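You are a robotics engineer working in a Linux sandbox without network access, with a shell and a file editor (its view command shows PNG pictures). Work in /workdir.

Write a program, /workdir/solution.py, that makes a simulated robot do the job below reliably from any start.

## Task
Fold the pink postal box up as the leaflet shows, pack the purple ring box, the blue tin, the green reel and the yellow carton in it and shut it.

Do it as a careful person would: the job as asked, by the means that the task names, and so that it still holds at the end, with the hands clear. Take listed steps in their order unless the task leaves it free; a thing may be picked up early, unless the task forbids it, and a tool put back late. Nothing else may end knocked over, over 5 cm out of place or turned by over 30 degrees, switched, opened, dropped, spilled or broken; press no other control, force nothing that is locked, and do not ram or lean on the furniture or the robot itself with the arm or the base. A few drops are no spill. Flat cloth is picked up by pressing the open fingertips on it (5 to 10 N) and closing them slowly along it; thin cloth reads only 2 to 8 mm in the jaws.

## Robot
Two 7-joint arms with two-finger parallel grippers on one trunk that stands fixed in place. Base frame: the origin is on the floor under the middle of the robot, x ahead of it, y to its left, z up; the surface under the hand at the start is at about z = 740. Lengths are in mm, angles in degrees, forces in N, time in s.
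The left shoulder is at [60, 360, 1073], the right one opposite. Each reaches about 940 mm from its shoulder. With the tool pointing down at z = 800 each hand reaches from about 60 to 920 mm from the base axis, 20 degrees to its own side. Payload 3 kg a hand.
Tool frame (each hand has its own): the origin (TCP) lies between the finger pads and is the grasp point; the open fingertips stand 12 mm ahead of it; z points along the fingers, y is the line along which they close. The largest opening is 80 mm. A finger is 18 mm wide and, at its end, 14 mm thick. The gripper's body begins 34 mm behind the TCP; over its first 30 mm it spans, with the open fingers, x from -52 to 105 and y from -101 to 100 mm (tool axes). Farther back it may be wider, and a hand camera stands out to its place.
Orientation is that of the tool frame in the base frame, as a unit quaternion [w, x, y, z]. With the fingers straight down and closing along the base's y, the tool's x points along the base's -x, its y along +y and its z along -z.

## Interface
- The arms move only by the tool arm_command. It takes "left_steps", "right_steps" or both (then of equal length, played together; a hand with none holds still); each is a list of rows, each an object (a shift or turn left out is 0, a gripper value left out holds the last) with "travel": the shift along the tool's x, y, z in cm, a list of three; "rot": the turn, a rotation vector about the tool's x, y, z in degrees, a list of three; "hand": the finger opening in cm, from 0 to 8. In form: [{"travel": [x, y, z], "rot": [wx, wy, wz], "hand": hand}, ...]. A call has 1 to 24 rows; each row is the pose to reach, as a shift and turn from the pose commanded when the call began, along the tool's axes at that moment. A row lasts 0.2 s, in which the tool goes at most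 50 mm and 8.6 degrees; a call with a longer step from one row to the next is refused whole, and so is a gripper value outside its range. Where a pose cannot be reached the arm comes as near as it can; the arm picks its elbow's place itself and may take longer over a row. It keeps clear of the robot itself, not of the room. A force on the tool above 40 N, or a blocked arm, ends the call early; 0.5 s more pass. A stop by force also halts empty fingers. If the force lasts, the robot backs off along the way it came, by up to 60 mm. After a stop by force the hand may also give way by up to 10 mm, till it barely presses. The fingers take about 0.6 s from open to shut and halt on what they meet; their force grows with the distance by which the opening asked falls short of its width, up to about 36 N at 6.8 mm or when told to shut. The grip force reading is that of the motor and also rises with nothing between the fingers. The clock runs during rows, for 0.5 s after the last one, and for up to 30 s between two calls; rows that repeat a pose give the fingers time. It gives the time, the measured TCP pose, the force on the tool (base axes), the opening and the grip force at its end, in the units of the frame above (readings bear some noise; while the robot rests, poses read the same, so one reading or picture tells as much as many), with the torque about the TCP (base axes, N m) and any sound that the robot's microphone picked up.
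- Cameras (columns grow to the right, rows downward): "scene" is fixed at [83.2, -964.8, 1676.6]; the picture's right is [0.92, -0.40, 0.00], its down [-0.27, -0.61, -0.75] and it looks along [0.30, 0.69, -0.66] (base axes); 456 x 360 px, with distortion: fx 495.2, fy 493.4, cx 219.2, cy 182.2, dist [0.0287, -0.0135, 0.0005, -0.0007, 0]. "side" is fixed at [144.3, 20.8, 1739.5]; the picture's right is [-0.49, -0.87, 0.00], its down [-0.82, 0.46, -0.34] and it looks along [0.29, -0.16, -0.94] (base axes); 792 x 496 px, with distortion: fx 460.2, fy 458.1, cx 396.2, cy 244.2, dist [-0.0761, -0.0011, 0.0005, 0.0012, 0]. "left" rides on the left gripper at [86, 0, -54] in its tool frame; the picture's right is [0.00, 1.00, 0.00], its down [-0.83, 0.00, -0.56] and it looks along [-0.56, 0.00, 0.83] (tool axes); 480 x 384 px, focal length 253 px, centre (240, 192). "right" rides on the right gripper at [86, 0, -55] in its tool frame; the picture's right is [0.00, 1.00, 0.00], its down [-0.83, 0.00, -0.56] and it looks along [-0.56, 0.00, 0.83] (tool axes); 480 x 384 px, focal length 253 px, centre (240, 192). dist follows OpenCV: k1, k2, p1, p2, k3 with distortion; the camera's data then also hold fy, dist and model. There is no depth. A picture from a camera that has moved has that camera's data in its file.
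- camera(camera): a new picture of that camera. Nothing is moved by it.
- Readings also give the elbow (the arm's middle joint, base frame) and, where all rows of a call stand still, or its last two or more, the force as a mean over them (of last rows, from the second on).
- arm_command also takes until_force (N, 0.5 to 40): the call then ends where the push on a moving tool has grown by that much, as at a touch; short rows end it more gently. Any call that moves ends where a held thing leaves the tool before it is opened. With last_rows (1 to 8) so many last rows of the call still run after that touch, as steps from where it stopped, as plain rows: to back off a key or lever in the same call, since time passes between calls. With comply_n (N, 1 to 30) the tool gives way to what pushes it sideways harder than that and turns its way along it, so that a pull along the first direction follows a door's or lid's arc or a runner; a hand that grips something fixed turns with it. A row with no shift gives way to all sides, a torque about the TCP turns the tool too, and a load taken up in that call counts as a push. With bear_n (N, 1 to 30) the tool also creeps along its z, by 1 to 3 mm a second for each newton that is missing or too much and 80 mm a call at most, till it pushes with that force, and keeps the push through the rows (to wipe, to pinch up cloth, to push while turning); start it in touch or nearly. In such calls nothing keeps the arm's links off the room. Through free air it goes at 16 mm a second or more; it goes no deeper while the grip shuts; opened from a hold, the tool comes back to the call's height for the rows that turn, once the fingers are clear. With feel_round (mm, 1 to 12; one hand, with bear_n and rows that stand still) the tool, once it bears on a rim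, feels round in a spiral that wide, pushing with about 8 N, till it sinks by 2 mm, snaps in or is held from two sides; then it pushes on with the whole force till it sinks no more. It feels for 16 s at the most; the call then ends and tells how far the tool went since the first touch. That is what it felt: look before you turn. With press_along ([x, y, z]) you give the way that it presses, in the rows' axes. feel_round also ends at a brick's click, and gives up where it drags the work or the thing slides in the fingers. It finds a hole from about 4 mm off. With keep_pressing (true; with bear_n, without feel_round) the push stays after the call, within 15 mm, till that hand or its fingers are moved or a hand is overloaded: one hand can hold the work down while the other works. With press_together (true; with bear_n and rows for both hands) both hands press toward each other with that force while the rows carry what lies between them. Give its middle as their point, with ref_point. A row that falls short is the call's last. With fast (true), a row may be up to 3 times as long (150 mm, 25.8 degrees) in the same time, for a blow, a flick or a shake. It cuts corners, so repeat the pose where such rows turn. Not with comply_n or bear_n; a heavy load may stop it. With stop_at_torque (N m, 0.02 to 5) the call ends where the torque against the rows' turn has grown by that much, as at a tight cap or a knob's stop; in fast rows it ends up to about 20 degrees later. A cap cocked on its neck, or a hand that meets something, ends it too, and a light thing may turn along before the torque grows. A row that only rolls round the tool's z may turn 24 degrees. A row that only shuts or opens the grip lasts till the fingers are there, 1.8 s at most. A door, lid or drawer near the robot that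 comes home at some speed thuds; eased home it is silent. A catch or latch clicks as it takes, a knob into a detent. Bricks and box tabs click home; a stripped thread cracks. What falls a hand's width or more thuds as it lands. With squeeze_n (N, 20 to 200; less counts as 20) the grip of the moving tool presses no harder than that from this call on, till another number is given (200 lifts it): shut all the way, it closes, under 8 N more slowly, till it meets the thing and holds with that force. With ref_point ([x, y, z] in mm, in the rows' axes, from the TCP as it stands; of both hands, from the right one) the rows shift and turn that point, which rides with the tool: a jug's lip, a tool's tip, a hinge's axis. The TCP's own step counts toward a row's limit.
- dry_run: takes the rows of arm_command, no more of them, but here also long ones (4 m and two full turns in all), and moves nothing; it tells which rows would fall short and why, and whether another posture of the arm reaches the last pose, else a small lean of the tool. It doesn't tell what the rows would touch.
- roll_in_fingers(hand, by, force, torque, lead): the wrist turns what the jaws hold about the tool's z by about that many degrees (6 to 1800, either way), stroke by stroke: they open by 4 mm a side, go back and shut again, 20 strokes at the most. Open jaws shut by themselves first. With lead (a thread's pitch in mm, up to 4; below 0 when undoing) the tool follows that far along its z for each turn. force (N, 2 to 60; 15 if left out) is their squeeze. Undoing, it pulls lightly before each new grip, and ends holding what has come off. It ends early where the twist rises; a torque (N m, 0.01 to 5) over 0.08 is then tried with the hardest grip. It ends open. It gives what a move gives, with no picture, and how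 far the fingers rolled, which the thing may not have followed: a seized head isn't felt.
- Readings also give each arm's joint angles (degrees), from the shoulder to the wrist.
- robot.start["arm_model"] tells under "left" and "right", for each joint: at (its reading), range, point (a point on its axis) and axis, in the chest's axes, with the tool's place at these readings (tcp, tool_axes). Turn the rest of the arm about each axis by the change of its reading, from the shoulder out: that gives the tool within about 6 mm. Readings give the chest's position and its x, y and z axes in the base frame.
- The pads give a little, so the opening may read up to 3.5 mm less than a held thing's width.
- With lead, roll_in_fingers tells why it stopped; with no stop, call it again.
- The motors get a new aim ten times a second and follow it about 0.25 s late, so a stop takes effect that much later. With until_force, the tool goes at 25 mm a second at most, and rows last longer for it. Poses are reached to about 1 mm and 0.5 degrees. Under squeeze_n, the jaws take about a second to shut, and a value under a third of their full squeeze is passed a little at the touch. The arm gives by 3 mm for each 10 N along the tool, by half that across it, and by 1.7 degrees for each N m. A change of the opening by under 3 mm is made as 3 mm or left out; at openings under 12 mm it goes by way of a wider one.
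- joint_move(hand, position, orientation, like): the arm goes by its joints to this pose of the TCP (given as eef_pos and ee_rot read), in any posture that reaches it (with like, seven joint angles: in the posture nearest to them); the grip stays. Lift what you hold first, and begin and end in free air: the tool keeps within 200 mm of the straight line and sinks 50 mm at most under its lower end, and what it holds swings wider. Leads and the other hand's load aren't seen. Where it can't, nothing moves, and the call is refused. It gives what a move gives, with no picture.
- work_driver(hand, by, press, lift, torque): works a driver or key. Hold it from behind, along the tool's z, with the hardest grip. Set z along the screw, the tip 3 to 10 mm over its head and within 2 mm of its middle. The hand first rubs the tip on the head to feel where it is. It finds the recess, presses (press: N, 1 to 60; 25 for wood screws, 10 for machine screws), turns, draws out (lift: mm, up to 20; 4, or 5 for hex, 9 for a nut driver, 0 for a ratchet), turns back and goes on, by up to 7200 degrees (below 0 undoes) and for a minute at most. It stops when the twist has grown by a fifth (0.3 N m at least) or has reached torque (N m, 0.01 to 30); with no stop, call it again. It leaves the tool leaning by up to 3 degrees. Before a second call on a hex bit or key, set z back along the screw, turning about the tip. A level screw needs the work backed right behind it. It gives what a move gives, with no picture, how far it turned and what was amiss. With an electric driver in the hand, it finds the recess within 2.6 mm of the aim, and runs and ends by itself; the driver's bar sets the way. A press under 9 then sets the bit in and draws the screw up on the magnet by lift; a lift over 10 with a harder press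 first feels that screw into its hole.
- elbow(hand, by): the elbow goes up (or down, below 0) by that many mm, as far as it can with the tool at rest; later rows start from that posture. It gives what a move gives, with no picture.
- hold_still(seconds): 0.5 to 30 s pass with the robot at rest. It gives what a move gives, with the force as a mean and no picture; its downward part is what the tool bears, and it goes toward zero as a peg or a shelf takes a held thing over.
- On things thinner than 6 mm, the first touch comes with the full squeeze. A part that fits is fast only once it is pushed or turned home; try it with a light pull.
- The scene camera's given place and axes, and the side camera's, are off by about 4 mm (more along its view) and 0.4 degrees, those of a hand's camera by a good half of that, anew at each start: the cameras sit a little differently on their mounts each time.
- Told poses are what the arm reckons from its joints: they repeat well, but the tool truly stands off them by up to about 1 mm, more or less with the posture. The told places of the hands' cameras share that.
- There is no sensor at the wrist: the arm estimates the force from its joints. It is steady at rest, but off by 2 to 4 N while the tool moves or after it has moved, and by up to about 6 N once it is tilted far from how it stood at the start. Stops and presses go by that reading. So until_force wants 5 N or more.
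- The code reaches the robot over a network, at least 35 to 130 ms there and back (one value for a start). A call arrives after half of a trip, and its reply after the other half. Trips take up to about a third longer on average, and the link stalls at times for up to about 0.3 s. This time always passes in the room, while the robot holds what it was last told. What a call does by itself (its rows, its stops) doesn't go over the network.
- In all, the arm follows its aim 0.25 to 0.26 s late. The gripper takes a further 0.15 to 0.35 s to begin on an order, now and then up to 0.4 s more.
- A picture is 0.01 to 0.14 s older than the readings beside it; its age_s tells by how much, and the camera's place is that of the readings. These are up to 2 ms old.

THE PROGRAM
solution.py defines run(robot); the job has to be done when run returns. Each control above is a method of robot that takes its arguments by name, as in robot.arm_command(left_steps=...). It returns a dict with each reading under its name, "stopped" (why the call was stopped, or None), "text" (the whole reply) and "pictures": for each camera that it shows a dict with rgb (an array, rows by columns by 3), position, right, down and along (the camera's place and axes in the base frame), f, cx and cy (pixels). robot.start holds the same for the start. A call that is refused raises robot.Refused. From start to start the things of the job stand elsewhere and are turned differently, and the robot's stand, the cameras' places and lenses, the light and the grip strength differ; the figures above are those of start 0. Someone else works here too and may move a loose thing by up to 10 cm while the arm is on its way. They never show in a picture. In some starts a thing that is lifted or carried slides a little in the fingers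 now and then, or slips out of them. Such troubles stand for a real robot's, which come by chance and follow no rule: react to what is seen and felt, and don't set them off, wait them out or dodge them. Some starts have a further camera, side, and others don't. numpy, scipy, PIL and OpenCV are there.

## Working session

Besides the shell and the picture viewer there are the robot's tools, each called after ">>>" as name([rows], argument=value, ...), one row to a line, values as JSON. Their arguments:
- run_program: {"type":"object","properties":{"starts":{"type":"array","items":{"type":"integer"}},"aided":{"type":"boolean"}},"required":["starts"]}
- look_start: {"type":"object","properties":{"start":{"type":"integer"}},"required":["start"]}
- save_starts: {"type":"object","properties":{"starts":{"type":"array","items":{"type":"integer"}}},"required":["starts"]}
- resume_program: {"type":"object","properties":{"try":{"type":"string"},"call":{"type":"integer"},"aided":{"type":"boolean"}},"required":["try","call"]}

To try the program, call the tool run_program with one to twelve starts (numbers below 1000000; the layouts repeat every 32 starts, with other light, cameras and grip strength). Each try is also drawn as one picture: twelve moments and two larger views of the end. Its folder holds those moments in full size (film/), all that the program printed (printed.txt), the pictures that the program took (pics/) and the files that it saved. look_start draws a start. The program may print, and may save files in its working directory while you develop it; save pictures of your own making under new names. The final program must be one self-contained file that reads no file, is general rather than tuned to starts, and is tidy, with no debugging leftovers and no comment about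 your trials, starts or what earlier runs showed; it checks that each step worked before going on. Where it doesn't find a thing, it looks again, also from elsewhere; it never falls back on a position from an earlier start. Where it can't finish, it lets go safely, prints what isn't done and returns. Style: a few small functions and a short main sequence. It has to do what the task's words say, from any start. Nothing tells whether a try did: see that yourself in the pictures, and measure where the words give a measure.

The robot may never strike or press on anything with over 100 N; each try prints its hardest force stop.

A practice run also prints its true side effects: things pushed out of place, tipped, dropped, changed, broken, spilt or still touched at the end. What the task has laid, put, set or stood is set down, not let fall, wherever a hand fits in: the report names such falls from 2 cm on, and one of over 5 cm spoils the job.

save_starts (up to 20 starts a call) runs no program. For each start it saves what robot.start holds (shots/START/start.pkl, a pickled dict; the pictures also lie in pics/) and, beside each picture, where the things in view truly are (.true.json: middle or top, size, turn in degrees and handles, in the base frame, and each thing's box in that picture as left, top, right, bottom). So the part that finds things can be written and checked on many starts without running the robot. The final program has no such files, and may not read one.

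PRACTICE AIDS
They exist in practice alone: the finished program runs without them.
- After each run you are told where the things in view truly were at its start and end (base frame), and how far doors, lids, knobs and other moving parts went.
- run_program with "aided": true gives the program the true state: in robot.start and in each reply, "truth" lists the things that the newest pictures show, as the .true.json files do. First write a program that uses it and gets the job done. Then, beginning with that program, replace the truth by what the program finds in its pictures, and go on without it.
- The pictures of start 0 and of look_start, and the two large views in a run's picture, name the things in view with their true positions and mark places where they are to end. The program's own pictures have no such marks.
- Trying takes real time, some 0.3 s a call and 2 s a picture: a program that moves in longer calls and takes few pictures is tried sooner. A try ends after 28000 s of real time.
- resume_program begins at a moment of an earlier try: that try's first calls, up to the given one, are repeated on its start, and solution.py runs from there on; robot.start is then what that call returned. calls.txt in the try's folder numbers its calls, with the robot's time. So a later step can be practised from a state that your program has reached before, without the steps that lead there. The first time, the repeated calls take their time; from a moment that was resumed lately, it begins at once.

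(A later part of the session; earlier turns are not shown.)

```bash
cd /workdir && cat src/a_motion.py src/b_sight.py
```

```text
"""Folds the pink postal box as its leaflet shows, packs the four things in it and shuts it.

The hand cameras measure the box and the things before and after each step; a step that fell short is repeated.
Box axes: origin on the table under the middle of the base, x to the box's right, y toward the lid, z up.
Lengths are in mm, angles in degrees.
"""
import re
from collections import namedtuple
from contextlib import suppress

import cv2
import numpy as np
from scipy.optimize import least_squares
from scipy.spatial.transform import Rotation

TABLE = 740.0
DEPTH = 460.0                                 # free depth of the table, from its edge to the leaflet
MIDDLE = -40.0                                # y of the line on which the box is worked
SAFE = 185.0                                  # fingertip height that clears the open lid
HAND = {-1: 'left', 1: 'right'}               # the hand on each x side of a box that faces the robot
TIP = (0, 0, 12)                              # tool points: the middle of the fingertips,
TOE, HEEL = (9, 0, 12), (-9, 0, 12)           # and their edges toward and away from the camera
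X, Y, Z = np.eye(3)
Thing = namedtuple('Thing', 'hue size corner slot')
THINGS = {'ring box': Thing(275, (42, 42, 30), 5, (-36, 34)),
          'tin': Thing(225, (45, 45, 23), 22.5, (-36, -15)),
          'reel': Thing(135, (44, 44, 20), 22, (36, 31)),
          'carton': Thing(50, (50, 36, 22), 1, (36, -15))}
Way = namedtuple('Way', 'p R grip speed', defaults=(None, None))    # speed is in mm a row


class Trouble(Exception):
    """A step went otherwise than planned."""


class OutOfReach(Trouble):
    """An arm fell short of a pose."""


# ---------------------------------------------------------------- poses and moves

def turn(axis, degrees):
    return Rotation.from_rotvec(np.radians(degrees) * np.asarray(axis, float)).as_matrix()


def wrap(degrees, period=360.0):
    return (degrees + period / 2) % period - period / 2


def polar(degrees):
    return np.array([np.cos(np.radians(degrees)), np.sin(np.radians(degrees))])


def attitude(heading, lean=0, roll=0):
    """Fingers down, camera toward heading, the hand leaning toward its camera."""
    return turn(Z, heading - 180) @ np.diag([-1.0, 1.0, -1.0]) @ turn(Y, -lean) @ turn(X, roll)


class Frame:
    """Axes that lie on the table."""

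    def __init__(self, x, y, yaw=0.0):
        self.origin, self.yaw, self.R = np.array([x, y, TABLE]), yaw, turn(Z, yaw)

    def at(self, x, y, z=0.0):
        return self.origin + self.R @ [x, y, z]

    def sub(self, x, y, yaw=0.0):
        return Frame(*self.at(x, y)[:2], self.yaw + yaw)

    def pose(self, point, heading, lean=0, roll=0, part=TIP, grip=None, speed=None):
        """The pose that puts a point of the tool at a point of this frame."""
        R = self.R @ attitude(heading, lean, roll)
        return Way(self.at(*point) - R @ part, R, grip, speed)

    def swung(self, way, y, degrees, **changes):
        """A pose turned about the line along x that lies on the table at y; above 0 the front rises."""
        hinge, R = self.at(0, y, 1.5), turn(-self.R[:, 0], degrees)
        return way._replace(p=hinge + R @ (way.p - hinge), R=R @ way.R, **changes)


def shifted(way, by, **changes):
    return way._replace(p=way.p + by, **changes)


def from_shoulder(point):
    return np.hypot(point[0] - 60, abs(point[1]) - 360)


def leeway(poses):
    """The distance between the hands, less what an arm is drawn in or stretched out too far."""
    strain = sum(max(abs(from_shoulder(way.p) - 550) - 170, 0) for way in poses.values())
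    return np.linalg.norm(poses['left'].p[:2] - poses['right'].p[:2]) - 20 * strain


class Arms:
    """Plays lists of poses on one or both arms."""

    def __init__(self, robot):
        self.robot, self.reply, self.clicks, self.aim = robot, robot.start, 0, {}
        self.settle()

    def measured(self, hand):
        w, x, y, z = self.reply[hand + '_ee_rot']
        return Way(np.array(self.reply[hand + '_eef_pos'], float), Rotation.from_quat([x, y, z, w]).as_matrix())

    def settle(self, hands=HAND.values()):
        """Takes the measured poses for the commanded ones, as the robot does with both hands at any stop."""
        self.aim.update({hand: self.measured(hand) for hand in hands})

    def opening(self, hand):
        return self.reply[hand + '_opening']

    def rows(self, ways):
        """Cuts the ways into rows that are short enough, the hands keeping in step."""
        rows, last = [], self.aim
        for goals in ways:
            spins = {h: Rotation.from_matrix(last[h].R.T @ w.R).as_rotvec() for h, w in goals.items()}
            lengths = [np.linalg.norm(w.p - last[h].p) / (w.speed or 45) for h, w in goals.items()]
            lengths += [np.linalg.norm(spin) / np.radians(8) for spin in spins.values()]
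            count = max(1, int(np.ceil(max(lengths) - 1e-6)))
            rows += [{h: w._replace(p=last[h].p + (w.p - last[h].p) * k, R=last[h].R @ turn(spins[h], np.degrees(k)))
                      for h, w in goals.items()} for k in np.arange(1, count + 1) / count]
            last = goals
        return rows

    def step(self, hand, way):
        p, R = self.aim[hand][:2]
        step = {'travel': ((way.p - p) @ R / 10).tolist(),
                'rot': np.degrees(Rotation.from_matrix(R.T @ way.R).as_rotvec()).tolist()}
        return step if way.grip is None else {**step, 'hand': float(np.clip(way.grip, 0, 80)) / 10}

    def move(self, left=(), right=(), loose=False, **options):
        """Returns whether it ended at a touch. With loose, what is in the jaws may give way."""
        lists = {h: w for h, w in (('left', left), ('right', right)) if len(w)}
        todo = [{h: w[min(i, len(w) - 1)] for h, w in lists.items()} for i in range(max(len(left), len(right)))]
        while todo:
            todo = self.rows(todo)
            rows, todo = todo[:24], todo[24:]
            steps = {h + '_steps': [self.step(h, row[h]) for row in rows] for h in lists}
            self.reply = self.robot.arm_command(**steps, **options)
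            self.clicks += self.reply['text'].count('click')
            stop, short = self.reply['stopped'], 'out of reach' in self.reply['text']
            self.aim.update({h: Way(*rows[-1][h][:2]) for h in lists})
            if stop or short:
                self.settle(HAND.values() if stop else lists)
            if stop and loose and 'left the tool' in stop:
                todo = rows[min(int(re.search(r'row (\d+)', stop).group(1)), len(rows) - 1):] + todo
            elif stop and 'until_force' in options and 'left the tool' not in stop:
                return True
            elif stop:
                raise Trouble(stop)
            elif short and max(np.linalg.norm(self.aim[h].p - rows[-1][h].p) for h in lists) > 4:
                raise OutOfReach('a pose is out of reach')
        return False

    def grip(self, hand, opening, **options):
        self.move(**{hand: [self.aim[hand]._replace(grip=opening)] * 2}, loose=True, **options)
        return self.opening(hand)

    def wait(self, seconds):
        self.reply = self.robot.hold_still(seconds=seconds)

    def straighten(self, hand):
        """Brings back an elbow that has swung to the side, where it may meet the wall or the other arm."""
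        j = self.reply[hand + '_joint angles']
        like = [j[0] + j[2], j[1] * polar(j[2])[0], 0, j[3], 0, j[5], j[6]]
        with suppress(self.robot.Refused):
            self.reply = self.robot.joint_move(hand=hand, position=self.reply[hand + '_eef_pos'],
                                               orientation=self.reply[hand + '_ee_rot'], like=like)
        self.settle([hand])

    def travel(self, height=SAFE, speed=None, **goals):
        """Up, across and down. The wrists turn the way that their range allows, at the end that has more leeway."""
        raised = lambda way: shifted(way, Z * max(0, TABLE + height + 12 - way.p[2]), speed=speed)
        for hand in goals:
            if abs(self.reply[hand + '_joint angles'][2]) > 20:
                with suppress(OutOfReach):
                    self.move(**{h: [raised(self.aim[h])] for h in goals})
                    self.straighten(hand)
        early, ways = leeway({**self.aim, **goals}) < leeway(self.aim), {}
        for hand, goal in goals.items():
            up, over, middle = raised(self.aim[hand]), raised(goal), 135 if hand == 'left' else 225
            a, b = (wrap(np.degrees(np.arctan2(w.R[1, 1], w.R[0, 1])) + 90 - middle) for w in (up, goal))
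            end, own = (up, a) if early else (over, b)
            turning = [Way(end.p, turn(Z, c - own) @ end.R, goal.grip, speed) for c in (a, (a + b) / 2, b)]
            ways[hand] = [up, *turning, over, goal]
        try:
            self.move(**ways)
        except OutOfReach:
            self.move(**{hand: way[-2:] for hand, way in ways.items()})


def aside(side):
    """Where a hand waits while the other one works."""
    return Frame(480, MIDDLE - 310 * side).pose((0, 0, 250), 180 + 30 * side, grip=80)


def let_go(arms, hand, opening=24):
    arms.grip(hand, opening)
    with suppress(OutOfReach):
        arms.move(**{hand: [shifted(arms.aim[hand], -60 * arms.aim[hand].R[:, 2], speed=15)]})


def withdraw(arms):
    """Sets down what a hand carries, lets go of the box and draws back."""
    for hand in HAND.values():
        opening = arms.opening(hand)
        if opening > 25 and arms.reply[hand + '_gripper_force'] > 12:
            down = shifted(arms.aim[hand], Z * (TABLE + 12 - arms.aim[hand].p[2]), speed=5)
            arms.move(**{hand: [down]}, until_force=7)
        if arms.aim[hand].p[2] < TABLE + SAFE:
            let_go(arms, hand, max(opening + 9, 24) if opening > 1 else 0)
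    arms.settle()


# ---------------------------------------------------------------- seeing

Panel = namedtuple('Panel', 'parent hinge axis outline')


def mirrored(half):
    return half + [(-x, y) for x, y in half[::-1]]


def blank_panels():
    """Each panel of the flat blank: its parent, a point on its hinge, the way it extends from there, its outline."""
    panels = {
        'base': (None, (0, 66.5), -Y, mirrored([(96.5, -66.5), (96.5, 66.5)])),
        'back': (None, (0, 66.5), Y, mirrored([(95, 66.5), (95, 109.5)])),
        'lid': ('back', (0, 109.5), Y, mirrored([(93, 109.5), (93, 233)])),
        'flap': ('lid', (0, 233), Y, mirrored([(87.5, 233), (76, 268)])),
        'front': ('base', (0, -66.5), -Y, mirrored([(95, -110), (95, -66.5)])),
        'top': ('front', (0, -110), -Y, mirrored([(94, -118), (94, -108.5)])),
        'inner': ('top', (0, -116.5), -Y,
                  mirrored([(38, -158), (38, -161), (70, -161), (70, -158), (91, -158), (93.5, -116.5)]))}
    for s, name in HAND.items():
        paired = {
            'side': ('base', (96.5, 0), s * X, [(96.5, -63.5), (139.5, -63.5), (139.5, 63.5), (96.5, 63.5)]),
            'front ear': (name + ' side', (0, -63.5), -Y,
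                          [(99, -63.5), (99, -119.5), (128.5, -119.5), (138, -99), (138, -63.5)]),
            'back ear': (name + ' side', (0, 63.5), Y,
                         [(99, 63.5), (138, 63.5), (138, 93.5), (128.5, 113.5), (99, 113.5)]),
            'wing': ('lid', (92, 0), s * X, [(92, 115), (111, 125.5), (127.5, 153), (127.5, 213), (92, 226.5)])}
        for part, (parent, (x, y), way, outline) in paired.items():
            panels[f'{name} {part}'] = parent, (s * x, y), way, [(s * x, y) for x, y in outline]
    return {name: Panel(parent, np.array([*hinge, 0]), np.cross(way, Z), np.c_[outline, np.zeros(len(outline))])
            for name, (parent, hinge, way, outline) in panels.items()}


PANELS = blank_panels()
FLAT = dict.fromkeys(PANELS, 0.0)
PLACE = {'x': 9, 'y': 9, 'yaw': 9}            # how far a fit may take the box
OWN_FINGERS = [np.array([(92, 257), (150, 257), (240, 335), (240, 384), (150, 384), (92, 325)]) * (s, 1) + (240, 0)
               for s in (-1, 1)]              # the pixels that the open fingers cover
LOOKOUTS = ((520, 0, 220, 330, 0, -22), (680, 0, 300, 300, 0, -22),      # x, y, gap, height, heading, lean
            (620, 0, 150, 300, 140, -10), (500, 0, 145, 240, 70, 4))
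CELL = 2.0                                    # size of a cell of the table map
MAP = np.stack(np.meshgrid(np.arange(150, 1050, CELL), np.arange(-650, 650, CELL), TABLE), -1)[:, :, 0]


def frame_of(box):
    return Frame(box['x'], box['y'], box['yaw'])


def faces(box, eye):
    """For each panel of a box (place, yaw and hinge angles), the outline of the face that an eye sees."""
    frame = frame_of(box)
    poses, outlines = {None: (frame.R, frame.at(0, 0, 1.5))}, []
    for name, panel in PANELS.items():
        R, p = poses[panel.parent]
        folded = R @ turn(panel.axis, box[name])
        poses[name] = R, p = folded, p + (R - folded) @ panel.hinge
        outlines.append(panel.outline @ R.T + p + 1.5 * R[:, 2] * np.sign((eye - p) @ R[:, 2]))
    return outlines


def whitened(rgb):
    """The picture scaled so that the table, the least red of the large bright surfaces, is white."""
    smooth = cv2.blur(rgb, (5, 5)).reshape(-1, 3) + 1
    bright = smooth[(smooth[:, 1] > 0.6 * np.percentile(smooth[:, 1], 95)) & (smooth.max(1) < 250)]
    if not len(bright):
        return rgb / 255
    red = bright[:, 0] / bright[:, 1]
    return rgb / np.median(bright[red < 1.1 * np.percentile(red, 15)], 0)


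class View:
    """A hand camera's picture. The mount holds how far the camera is shifted and turned from its told place."""

    def __init__(self, picture, mount):
        self.told = np.array(picture['position']), np.array([picture[k] for k in ('right', 'down', 'along')])
        self.mount, self.f, self.centre = mount, picture['f'], (picture['cx'], picture['cy'])
        rgb = whitened(np.asarray(picture['rgb'], np.float32))
        self.pink = rgb[..., 0] - rgb[..., 1]
        self.clear = cv2.fillPoly(np.ones(rgb.shape[:2], np.float32), OWN_FINGERS, 0)
        self.hue, self.saturation, self.value = cv2.split(cv2.cvtColor(cv2.blur(rgb, (2, 2)), cv2.COLOR_RGB2HSV))
        self.card = (self.saturation > 0.1) & (abs(wrap(self.hue - 350)) < 35) & (self.value > 0.15)

    @property
    def eye(self):
        return self.told[0] + self.mount[:3] @ self.told[1]

    def project(self, points):
        local = (points - self.eye) @ (turn(self.mount[3:], 1) @ self.told[1]).T
        return local[..., :2] / np.maximum(local[..., 2:], 1) * self.f + self.centre

    def ground(self, pixels):
        """Where the rays through pixels meet the table."""
        rays = np.insert((pixels - self.centre) / self.f, 2, 1, -1) @ turn(self.mount[3:], 1) @ self.told[1]
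        return self.eye + rays * (TABLE - self.eye[2]) / np.minimum(rays[..., 2:], -1e-3)

    def sample(self, image, pixels):
        return cv2.remap(image.astype(np.float32), pixels.astype(np.float32), None, cv2.INTER_LINEAR)

    def on_table(self, image):
        return self.sample(image * self.clear, self.project(MAP))

    def shade(self, box):
        """The box's outline as this camera sees it against the table, in cells of the map."""
        eye = self.eye
        cast = lambda face: eye + (face - eye) * (TABLE - eye[2]) / np.minimum(face[:, 2:] - eye[2], -1)
        return [(cast(face) - MAP[0, 0])[:, :2] / CELL for face in faces(box, eye)]


def filled(outlines, shape, origin=(0, 0)):
    mask = np.zeros(shape, np.float32)
    for outline in outlines:
        cv2.fillPoly(mask, [np.round((outline - origin) * 8).astype(np.int32)], 1, shift=3)
    return mask


def card_map(view, edge):
    """The table map: 1 where card shows, -1 where none does, 0 where it is hidden or the leaflet may stand."""
    return view.on_table(2.0 * view.card - 1) * (MAP[..., 0] < edge + DEPTH)


def locate(views, maps, box, spins):
    """The place and yaw at which the box covers the most card and the least else."""
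    options = []
    for spin in spins:
        trial = {**box, 'yaw': box['yaw'] + spin}
        origin = (frame_of(trial).origin - MAP[0, 0])[:2] / CELL - 170
        shapes = [filled(view.shade(trial), (341, 341), origin) for view in views]
        score = sum(cv2.filter2D(card, -1, shape, borderType=cv2.BORDER_CONSTANT) for card, shape in zip(maps, shapes))
        x, y, _ = MAP.reshape(-1, 3)[score.argmax()]
        options.append((score.max(), {**trial, 'x': x, 'y': y}))
    return max(options, key=lambda option: option[0])[1]


def cover(views, maps, box):
    """How much card the box covers, less what else it covers."""
    return sum((card * filled(view.shade(box), card.shape)).sum() for view, card in zip(views, maps))


def rim_points(view, box, reach):
    """Points on the box's outer outline, and where the card's edge really shows next to each of them."""
    outlines = [view.project(face) for face in faces(box, view.eye)]
    body, rows, first = filled(outlines, view.pink.shape), [], 0
    for outline in outlines:
        outside = -np.sign(cv2.contourArea(outline.astype(np.float32), True))
        for i, (a, b) in enumerate(zip(outline, np.roll(outline, -1, 0))):
            length, normal = np.linalg.norm(b - a), outside * (b - a)[::-1] * (-1, 1)
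            rows += [(first + i, first + (i + 1) % len(outline), k, *(a + k * (b - a)), *(normal / length))
                     for k in np.arange(2, min(length, 900) - 1.9, 3) / length]
        first += len(outline)
    rows = np.array(rows)
    steps = np.arange(-reach - 2, reach + 2.1, 0.5)
    across = rows[:, None, 3:5] + steps[:, None] * rows[:, None, 5:]
    beyond = view.sample(body, across)[:, (steps > 1.9) & (steps < 4.1)]
    on_rim = (view.sample(view.clear, across).min(1) > 0.99) & (beyond.max(1) < 0.01)
    rows, profile = rows[on_rim], view.sample(view.pink, across)[on_rim]
    inner, outer = profile[:, :-8] + profile[:, 2:-6], profile[:, 8:] + profile[:, 6:-2]
    best, each = (inner - 2 * abs(outer)).argmax(1)[:, None], np.arange(len(rows))[:, None]
    window = profile[each, best + np.arange(9)]
    fall = np.maximum(window[:, :-1] - window[:, 1:], 0) ** 2
    offset = (fall * (steps[best + np.arange(8)] + 0.25)).sum(1) / (fall.sum(1) + 1e-9)
    found = (inner - 2 * abs(outer))[each, best][:, 0] > 0.08
    rows[:, 3:5] += offset[:, None] * rows[:, 5:]
    return rows[found], len(rows)


def rim_errors(view, box, rows):
    """How far, in pixels, the box's outline lies from the edges found."""
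    corners, k = view.project(np.vstack(faces(box, view.eye))), rows[:, 2:3]
    points = corners[rows[:, 0].astype(int)] * (1 - k) + corners[rows[:, 1].astype(int)] * k
    return ((points - rows[:, 3:5]) * rows[:, 5:]).sum(1)


def refine(views, box, play, mounts=()):
    """Fits the box's outline to the card's edges; also returns the share of the outline that lies on them."""
    start = values = np.r_[[box[key] for key in play], np.zeros(6 * len(mounts))]
    spread = np.r_[list(play.values()), [2.5, 2.5, 2.5, 0.25, 0.25, 0.25] * len(mounts)]

    def state(values):
        for mount, part in zip(mounts, values[len(play):].reshape(-1, 6)):
            mount[:] = part
        return {**box, **dict(zip(play, values))}

    for reach in (9, 6, 4, 3, 3):
        rims = [rim_points(view, state(values), reach) for view in views]
        errors = lambda v: np.concatenate([rim_errors(view, state(v), rows) for view, (rows, _) in zip(views, rims)])
        error = errors(values)
        slope = np.array([(errors(values + step) - error) / 0.01 for step in 0.01 * np.eye(len(values))])
        change = np.zeros(len(values))
        for _ in range(5):
            weighted = slope / (1 + ((error + change @ slope) / (reach / 4)) ** 2)
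            change = -np.linalg.solve(weighted @ slope.T + np.diag(spread ** -2.0),
                                      weighted @ error + (values - start) / spread ** 2)
        values = values + change
    return state(values), (abs(error + change @ slope) < 1.5).sum() / max(sum(count for _, count in rims), 200)


def fit_box(views, box, free, edge, spins):
    """The box that best explains the pictures, with the free hinges tried at every angle, and how well it does."""
    maps, expected = [card_map(view, edge) for view in views], box
    for _ in range(2):
        box = locate(views, maps, box, spins)
        box, spins = refine(views, box, PLACE)[0], (-3, 0, 3)
        for name in free:
            box = max(({**box, name: angle} for angle in (box[name], expected[name], *range(0, 121, 6))),
                      key=lambda trial: cover(views, maps, trial) - 2 * abs(trial[name] - expected[name]))
    return refine(views, box, {**PLACE, **dict.fromkeys(free, 5)})


def front_edge(views):
    """The x at which the pale table begins."""
    shown = sum(view.on_table(view.value) for view in views) / (sum(view.on_table(1.0) for view in views) + 1e-6)
    profile = np.median(shown[abs(MAP[:, 0, 1]) < 380], 0)[:200]
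    return MAP[0, 6 + np.argmax(profile[8:] - profile[:-8] + profile[8:]), 0]


def fit_thing(view, thing, pixels):
    """The place at which a thing's outline matches that of a blob, and the misfit in mm."""
    (*size, height), ways = thing.size, polar(np.arange(5, 360, 10))
    foot = np.sign(ways.T) * (np.array(size) / 2 - thing.corner) + thing.corner * ways.T
    corners = np.vstack([np.insert(foot, 2, z, 1) for z in (0, height)])
    middle, reach = view.ground(pixels.mean(0)), (pixels @ ways).max(0)
    middle += (view.eye - middle) * 0.7 * height / (view.eye[2] - TABLE)

    def errors(values):
        place = Frame(*values[:3])
        outline = view.project(corners @ place.R.T + place.origin)
        return np.r_[(outline @ ways).max(0) + values[3] - reach, 3 * values[3]]
    fits = [least_squares(errors, [*middle[:2], yaw, 0], loss='soft_l1') for yaw in range(0, 180, 45)]
    fit = min(fits, key=lambda fit: fit.cost)
    return Frame(*fit.x[:3]), np.sqrt(np.mean(fit.fun ** 2) + 0.1) * np.linalg.norm(middle - view.eye) / view.f


def find_thing(view, name, edge):
    """The places in a picture at which a thing may stand, each with its misfit."""
    thing, (x, y, _) = THINGS[name], view.ground(np.indices(view.hue.shape)[::-1].T.astype(float)).T
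    within = (x > edge + 4) & (x < edge + DEPTH + 90) & (abs(y) < 580) & (view.clear > 0) & ~view.card
    coloured = within & (abs(wrap(view.hue - thing.hue)) < 22) & (view.saturation > 0.2) & (view.value > 0.2)
    dark = within & (view.value < 0.55 * cv2.blur(view.value, (61, 61)))
    vivid, found = coloured & (view.saturation * view.value > 0.12), []
    morph = lambda mask, way, size: cv2.morphologyEx(mask.astype(np.uint8), way, np.ones((size, size)))
    for mask in (coloured | dark, coloured, morph(coloured, cv2.MORPH_OPEN, 3)):
        _, labels = cv2.connectedComponents(morph(mask, cv2.MORPH_CLOSE, 11))
        counts = np.bincount(labels[vivid])
        for label in 1 + np.flatnonzero(counts[1:] > 25):
            hull = cv2.convexHull(cv2.findNonZero((labels == label).astype(np.uint8)))
            if counts[label] > 0.17 * cv2.contourArea(hull):
                found.append(fit_thing(view, thing, hull[:, 0].astype(float)))
    return found


class Eyes:
    """Keeps track of the table's edge, the box and the things with the cameras on the hands."""

    def __init__(self, arms):
        self.arms, self.mounts = arms, {hand: np.zeros(6) for hand in HAND.values()}
        self.edge, self.box, self.places = None, None, {}

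    @property
    def frame(self):
        return frame_of(self.box)

    @property
    def middle(self):
        corners = np.vstack(faces(self.box, Z))
        return (corners.min(0) + corners.max(0))[:2] / 2

    def views(self, waiting=None, **poses):
        """Pictures from these poses, with the hand on the waiting side out of the way."""
        if waiting and np.linalg.norm(self.arms.aim[HAND[waiting]].p - aside(waiting).p) > 20:
            self.arms.travel(**{HAND[waiting]: aside(waiting)})
        with suppress(OutOfReach):
            self.arms.travel(**poses)
        return [View(self.arms.robot.camera(camera=hand)['pictures'][hand], self.mounts[hand]) for hand in poses]

    def pair(self, x, y, gap, height, heading, lean):
        """Views from either side of a point."""
        at = lambda s: Frame(min(x, 720), y - gap * s).pose((0, 0, height), 180 + heading * s, lean, grip=80)
        return self.views(**{HAND[s]: at(s) for s in HAND})

    def spot(self, views, name):
        """Notes where a thing stands; returns whether the views show it."""
        options = [option for view in views for option in find_thing(view, name, self.edge)]
        place, misfit = min(options, key=lambda option: option[1], default=(None, 99))
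        if misfit < 3.5:
            self.places[name] = place
        return misfit < 3.5

    def search(self, names):
        """Looks over the table from one place after another till the things have shown; returns the first views."""
        first = None
        for where in LOOKOUTS:
            views = self.pair(*where)
            first, self.edge = first or views, self.edge or front_edge(views)
            names = [name for name in names if not self.spot(views, name)]
            if not names:
                return first
        raise Trouble('I cannot find the ' + ' and the '.join(names))

    def survey(self):
        """Finds the things and the flat blank."""
        views = self.search(THINGS)
        maps = [card_map(view, self.edge) for view in views]
        self.box = locate(views, maps, {**FLAT, 'x': 550, 'y': 0, 'yaw': 0}, range(0, 360, 6))
        self.look()

    def look(self, expected=(), any_yaw=False):
        """Measures the box, and above all the hinges that are expected to have changed."""
        self.box.update(expected)
        free, near, around = [name for name in expected if name in PANELS], (-6, 0, 6), range(0, 360, 6)
        tries = ((240, around if any_yaw else near, free), (300, around, free), (240, near, PANELS))
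        for height, spins, hinges in tries:
            views = self.pair(*self.middle - (50, 0), 145, height, 70, 4)
            box, match = fit_box(views, self.box, hinges, self.edge, spins)
            if not any(box[name] for name in PANELS):
                box, match = refine(views, box, PLACE, list(self.mounts.values()))
            if match > 0.75:
                self.box = box
                return views
            if match > 0.25:
                self.box.update({key: box[key] for key in PLACE})
        raise Trouble('I cannot make out the box')

    def calibrate(self):
        """Finds how the cameras sit on the hands from views of the flat blank; returns whether they agree."""
        x, y = self.middle
        views = self.pair(x - 60, y, 150, 110, 0, 0) + self.pair(x + 40, y, 150, 260, 140, -10) + self.look()
        self.box, match = refine(views, self.box, PLACE, list(self.mounts.values()))
        return match > 0.85
```

```bash
cd /workdir && cat src/d_pack.py src/e_job.py
```

```text
# ---------------------------------------------------------------- packing

def side_of(place):
    """The side whose hand is nearer."""
    return -1 if place.origin[1] > MIDDLE else 1


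def lean_at(place):
    """How far the nearer hand has to lean toward the robot, or away from it, to get at a place."""
    return np.interp(from_shoulder(place.origin), (315, 375, 745, 820), (-20, 0, 0, 25))


def beyond_walls(frame, point):
    """How far a point lies outside the box's walls; below 0 it is inside."""
    return max(abs((point - frame.origin) @ frame.R)[:2] - (96.5, 66.5))


def grasp(eyes, name, either_way):
    """The frame of a grasp that keeps the fingers clear of walls and other things, and the width that it takes."""
    place, (length, width, _) = eyes.places[name], THINGS[name].size
    others = [other.origin for other in eyes.places.values() if other is not place]
    outside = np.sign(beyond_walls(eyes.frame, place.origin))
    turns = range(0, 360, 15 if 2 * THINGS[name].corner == width else 90)
    turns = [a for a in turns if either_way or length == width or a % 180]

    def merit(option):
        fingers = [option[0].at(x, y) for x in (-9, 9) for y in (-46, 46)]
        room = [np.linalg.norm(finger - other) for finger in fingers for other in others]
        room += [25 + 5 * outside * beyond_walls(eyes.frame, finger) for finger in fingers]
        return min(60, *room) - (wrap(option[0].yaw - 180 - 10 * side_of(place)) / 18) ** 2
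    return max(((place.sub(0, 0, a), length if a % 180 else width) for a in turns), key=merit)


def approach(eyes, name, either_way):
    """Brings the nearer hand over a thing, following it if it has been moved; returns the hand and its grasp."""
    for _ in range(4):
        place = eyes.places[name]
        side, (start, _) = side_of(place), grasp(eyes, name, either_way)
        views = eyes.views(**{HAND[side]: start.pose((0, 0, 110), 0, lean_at(place), grip=80)}, waiting=-side)
        if not eyes.spot(views, name):
            eyes.search([name])
        elif np.linalg.norm(eyes.places[name].origin - place.origin) < 12:
            return HAND[side], *grasp(eyes, name, either_way)
    raise Trouble('I cannot get over the ' + name)


def pick_up(arms, hand, start, width, floor, lean):
    """Goes down round a thing, stopping at a touch, and takes it with a light grip."""
    at = lambda z, speed, grip=None: start.pose((0, 0, z), 0, lean, grip=grip, speed=speed)
    arms.move(**{hand: [at(55, 25, width + (14 if floor else 24))]})
    if arms.move(**{hand: [at(floor + 5 + abs(lean) / 7, 5)]}, until_force=8):
        raise Trouble('a finger landed on something')
    if abs(arms.grip(hand, 0, squeeze_n=20) - width) > 5:
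        raise Trouble('the thing is not in the fingers')


def set_down(arms, hand, route, floor, lean):
    """Carries a thing low along a route and lowers it by touch at the end; returns whether it got to the floor."""
    at = lambda frame, z, speed: frame.pose((0, 0, z + abs(lean) / 7), 0, lean, speed=speed)
    for frame, height in route:
        arms.travel(height, 30, **{hand: at(frame, height, 30)})
    arms.move(**{hand: [at(frame, floor + 12, 5), at(frame, floor + 3.5, 2)]}, until_force=7)
    return arms.measured(hand).p[2] < at(frame, floor + 19, None).p[2]


def clearance(place, blank, bench):
    """How far a place is from where the blank will be slid, turned and folded."""
    gaps = [abs(place.origin[1] - MIDDLE) - 255]
    for k in np.linspace(0.2, 1, 5):
        x, y, _ = (place.origin - (1 - k) * blank.at(0, 53) - k * bench.at(0, 20)) @ blank.R
        gaps.append(np.hypot(max(abs(x) - 140, 0), max(abs(y) - 215, 0)))
    return min(gaps)


def park(arms, eyes, name):
    """Moves a thing to a free place beside the room that the folding needs."""
    hand, start, width = approach(eyes, name, True)

    def merit(spot):
        room = [35 + clearance(spot, eyes.frame, goal) for goal in (bench(eyes), eyes.frame.sub(0, 33))]
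        room += [np.linalg.norm(spot.origin - place.origin) for other, place in eyes.places.items() if other != name]
        return min(110, *room) - np.linalg.norm(spot.origin - start.origin) / 50
    side, nearest = -1 if hand == 'left' else 1, max(eyes.edge + 70, 450)
    spot = max((Frame(nearest + x, MIDDLE - side * y, 180) for x in range(0, 201, 50) for y in (325, 385)), key=merit)
    pick_up(arms, hand, start, width, 0, lean_at(start))
    set_down(arms, hand, [(spot.sub(0, 0, 0 if width == THINGS[name].size[0] else 90 * side), 45)], 0, lean_at(start))
    let_go(arms, hand, width + 9)
    eyes.places[name] = spot


def put_in(arms, eyes, name):
    """Puts a thing in its place in the box, or back where it was if that place is blocked."""
    if abs(lean_at(eyes.places[name])) > 5:
        return park(arms, eyes, name)
    hand, start, width = approach(eyes, name, False)
    frame, (x, y) = eyes.frame, THINGS[name].slot
    across, floor = (start.origin - frame.origin) @ frame.R[:, 0], 3 * (beyond_walls(frame, start.origin) < 0)
    beside = [frame.sub(np.sign(across) * 240, y, 270)] if abs(across) > 240 else []
    pick_up(arms, hand, start, width, floor, 0)
    if not set_down(arms, hand, [(place, 45) for place in beside] + [(frame.sub(x, y, 270), 62)], 3, 0):
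        set_down(arms, hand, [(place, 62) for place in (*beside, start)], floor, 0)
    let_go(arms, hand, width + 9)


# ---------------------------------------------------------------- the job

PROPPED = {'base': 39, 'back': 0}             # the tray tipped back by its crease, the lid flat on the table


def bench(eyes):
    """Where the blank is folded."""
    return Frame(np.clip(eyes.edge + 175, 486, 630), MIDDLE, -90)


def lies_at(eyes, goal, distance):
    return np.linalg.norm(eyes.frame.origin - goal.origin) < distance and abs(wrap(eyes.frame.yaw - goal.yaw)) < 4


def placed(frame):
    return {'x': frame.origin[0], 'y': frame.origin[1], 'yaw': frame.yaw}


def repeat(arms, action, look, done, tries=4):
    """Acts and looks till the pictures show it done."""
    for attempt in range(tries + 1):
        if done():
            return
        if attempt < tries:
            try:
                action()
            except Trouble as trouble:
                print('Drawing back:', trouble)
                withdraw(arms)
            look()
    raise Trouble(f'it is not right after {tries} tries')


def fold(arms, eyes, action, expected, least):
    """Repeats an action till the first of the hinges that it works on stands at the least angle."""
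    name = next(iter(expected))
    repeat(arms, action, lambda: eyes.look(expected), lambda: eyes.box[name] >= least)


def make_room(arms, eyes):
    eyes.survey()
    handy = lambda place: clearance(place, eyes.frame, bench(eyes)) > 38 and abs(lean_at(place)) < 5
    for name in THINGS:
        repeat(arms, lambda: park(arms, eyes, name), lambda: eyes.search([name]), lambda: handy(eyes.places[name]))


def place_blank(arms, eyes):
    eyes.look()
    for _ in range(3):
        repeat(arms, lambda: slide_blank(arms, eyes.frame, bench(eyes)), lambda: eyes.look(placed(bench(eyes)), True),
               lambda: lies_at(eyes, bench(eyes), 12), 8)
        if eyes.calibrate() and lies_at(eyes, bench(eyes), 16):
            return
    raise Trouble('the views of the blank disagree')


def fold_sides(arms, eyes):
    for side, hand in HAND.items():
        fold(arms, eyes, lambda: lift_side(arms, eyes.frame, side), {hand + ' side': 22}, 12)
    for side, hand in HAND.items():
        fold(arms, eyes, lambda: crease_side(arms, eyes.frame, side, 134), {hand + ' side': 78}, 70)


def tuck_ears(arms, eyes):
    walls = lambda: {side: eyes.box[hand + ' side'] for side, hand in HAND.items()}
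    for side, hand in HAND.items():
        ears = {-1: hand + ' front ear', 1: hand + ' back ear'}
        open_ends = lambda: [end for end, ear in ears.items() if eyes.box[ear] < 75]
        expected = {'left side': 76, 'right side': 76, **dict.fromkeys(ears.values(), 88)}
        repeat(arms, lambda: fold_ears(arms, eyes.frame, side, open_ends(), walls()), lambda: eyes.look(expected),
               lambda: not open_ends())
    fold(arms, eyes, lambda: square_sides(arms, eyes.frame), {'right side': 78, 'left side': 78}, 75)


def fold_front(arms, eyes):
    def roll():
        frame = eyes.frame
        arms.travel(right=aside(1))
        held = pinch_side(arms, frame, -1, 25, 15, eyes.box['left side'])
        if eyes.box['front'] < 12:
            tip_forward(arms, frame, held)
        (sweep_front if eyes.box['front'] < 38 else gather_front)(arms, frame)
        pinch_front(arms, frame)
        let_go(arms, 'left')
        seat_tabs(arms, frame)
    fold(arms, eyes, roll, {'front': 90, 'top': 85, 'inner': 95, 'left side': 89, 'right side': 89}, 82)
    eyes.box.update({'front': 89.5, 'top': 85, 'inner': 95, 'left side': 89.5, 'right side': 89.5})


def fold_back(arms, eyes):
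    goal = Frame(np.interp(eyes.edge, (300, 380, 460), (420, 500, 516)), MIDDLE, -90)

    def tip():
        if eyes.box['base'] > 8:
            stand_tray(arms, eyes.frame, eyes.box['base'], eyes.edge)
            eyes.look({'base': 0, 'back': eyes.box['base']})
        crease_back(arms, eyes.frame, goal)
    repeat(arms, tip, lambda: eyes.look({**PROPPED, **placed(goal)}),
           lambda: eyes.box['base'] > 27 and lies_at(eyes, goal, 25))
    eyes.box['back'] = 0


def fold_on_lid(arms, eyes, action, name, angle, least):
    """Folds a part of the lid, which has to lie flat on the table for it."""
    fold(arms, eyes, lambda: (fold_back(arms, eyes), action(eyes.frame)), {name: angle, **PROPPED}, least)


def fold_flap(arms, eyes):
    tops = iter((128, 132, 136, 140))
    fold_on_lid(arms, eyes, lambda frame: lift_flap(arms, frame), 'flap', 22, 12)
    fold_on_lid(arms, eyes, lambda frame: crease_flap(arms, frame, next(tops)), 'flap', 64, 56)


def fold_wings(arms, eyes):
    for side, hand in HAND.items():
        fold_on_lid(arms, eyes, lambda frame: lift_wing(arms, frame, side), hand + ' wing', 22, 12)
    for side, hand in HAND.items():
        fold_on_lid(arms, eyes, lambda frame: crease_wing(arms, frame, side, 172), hand + ' wing', 94, 87)


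def pack(arms, eyes):
    def packed(name):
        (x, y, _), slot = (eyes.places[name].origin - eyes.frame.origin) @ eyes.frame.R, THINGS[name].slot
        return 27 < x * np.sign(slot[0]) < 60 and abs(y - slot[1]) < 8

    def look(name):
        eyes.look({'back': eyes.box['back']})
        peek = eyes.frame.pose((-10, 40, 150), 270, -15, grip=80)
        if not eyes.spot(eyes.views(left=peek, waiting=1), name):
            eyes.search([name])
    repeat(arms, lambda: stand_tray(arms, eyes.frame, eyes.box['base'], eyes.edge),
           lambda: eyes.look({'base': 0, 'back': 37}), lambda: eyes.box['base'] < 6)
    eyes.box['base'] = 0
    for name in THINGS:
        repeat(arms, lambda: put_in(arms, eyes, name), lambda: look(name), lambda: packed(name), 5)


def shut(arms, eyes):
    goal = Frame(max(eyes.edge + 115, 500), MIDDLE, 0)

    def close():
        repeat(arms, lambda: turn_tray(arms, eyes.frame, goal), lambda: eyes.look({'back': 37, **placed(goal)}),
               lambda: lies_at(eyes, goal, 30))
        shut_lid(arms, eyes.frame, eyes.box['back'])
    repeat(arms, close, lambda: eyes.look({'back': 88, 'lid': 93, 'flap': 85}),
           lambda: eyes.box['back'] > 82 and eyes.box['back'] + eyes.box['lid'] > 177)


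STEPS = {'make room': make_room, 'lay the blank square': place_blank, 'fold the sides': fold_sides,
         'fold the ears': tuck_ears, 'roll the front wall': fold_front, 'fold the back wall': fold_back,
         'fold the flap': fold_flap, 'fold the wings': fold_wings, 'pack the things': pack, 'shut the lid': shut}


def run(robot):
    arms = Arms(robot)
    eyes, todo = Eyes(arms), list(STEPS)
    try:
        while todo:
            STEPS[todo[0]](arms, eyes)
            todo.pop(0)
        print('The box is folded, packed and shut.')
    except (Trouble, robot.Refused) as trouble:
        print(f'Not done: {", ".join(todo)} ({trouble}).')
        with suppress(Trouble, robot.Refused):
            withdraw(arms)
```

```bash
cd /workdir && ls runs | tail -14 && cat runs/127_start1021/printed.txt && cat runs/127_start1026/printed.txt && ls runs/127_start1021 && sed -n 355,470p runs/127_start1021/calls.txt | cut -c1-170
```

```text
124_start1016
125_start1016
126_start1016
127_start1016
127_start1018
127_start1019
127_start1020
127_start1021
127_start1022
127_start1023
127_start1024
127_start1025
127_start1026
127_start1027
Drawing back: the thing is not in the fingers
Drawing back: stopped in row 6 (right hand): the held thing left the tool; the commanded pose is now the measured one
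Drawing back: stopped in row 12 (left hand): the held thing left the tool; the commanded pose is now the measured one
Drawing back: the thing is not in the fingers
Drawing back: the thing is not in the fingers
Drawing back: the thing is not in the fingers
Drawing back: the thing is not in the fingers
Not done: pack the things, shut the lid (it is not right after 5 tries).
Drawing back: the thing is not in the fingers
Drawing back: stopped in row 14 (right hand): the held thing left the tool; the commanded pose is now the measured one
Drawing back: stopped in row 5 (left hand): the held thing left the tool; the commanded pose is now the measured one
Not done: pack the things, shut the lid (I cannot find the tin).
calls.txt
film
film.png
pics
printed.txt
solution.py
355 876.2 s arm_command
356 879.7 s arm_command
357 880.9 s arm_command
358 882.2 s arm_command
359 887.1 s arm_command
360 887.2 s camera
361 887.3 s camera
362 890.9 s arm_command
363 895.0 s arm_command
364 895.1 s camera
365 898.5 s arm_command
366 898.6 s camera
367 898.6 s camera
368 901.5 s arm_command
369 904.1 s arm_command
370 904.1 s camera
371 905.4 s arm_command
372 907.9 s arm_command
373 911.5 s arm_command
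374 912.8 s arm_command
375 914.2 s arm_command
376 918.7 s arm_command
377 918.8 s camera
378 918.9 s camera
379 922.5 s arm_command
380 923.2 s arm_command
381 924.5 s joint_move
382 928.4 s arm_command
383 928.5 s camera
384 929.4 s arm_command
385 930.7 s joint_move
386 934.0 s arm_command
387 934.1 s camera
388 934.1 s camera
389 937.0 s arm_command
390 939.6 s arm_command
391 939.6 s camera
392 940.9 s arm_command
393 943.4 s arm_command
394 947.0 s arm_command
395 948.8 s arm_command
396 950.2 s arm_command
397 955.3 s arm_command
398 955.4 s camera
399 955.5 s camera
400 959.1 s arm_command
401 963.2 s arm_command
402 963.2 s camera
403 966.6 s arm_command
404 966.6 s camera
405 966.7 s camera
406 969.6 s arm_command
407 972.2 s arm_command
408 972.2 s camera
409 975.4 s arm_command
410 975.5 s camera
411 975.5 s camera
412 978.4 s arm_command
413 981.0 s arm_command
414 981.0 s camera
415 982.3 s arm_command
416 984.9 s arm_command
417 988.4 s arm_command
418 989.8 s arm_command
419 991.1 s arm_command
420 995.8 s arm_command
421 995.9 s camera
422 995.9 s camera
423 999.6 s arm_command
424 1003.6 s arm_command
425 1003.6 s camera
426 1007.0 s arm_command
427 1007.1 s camera
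428 1007.1 s camera
```

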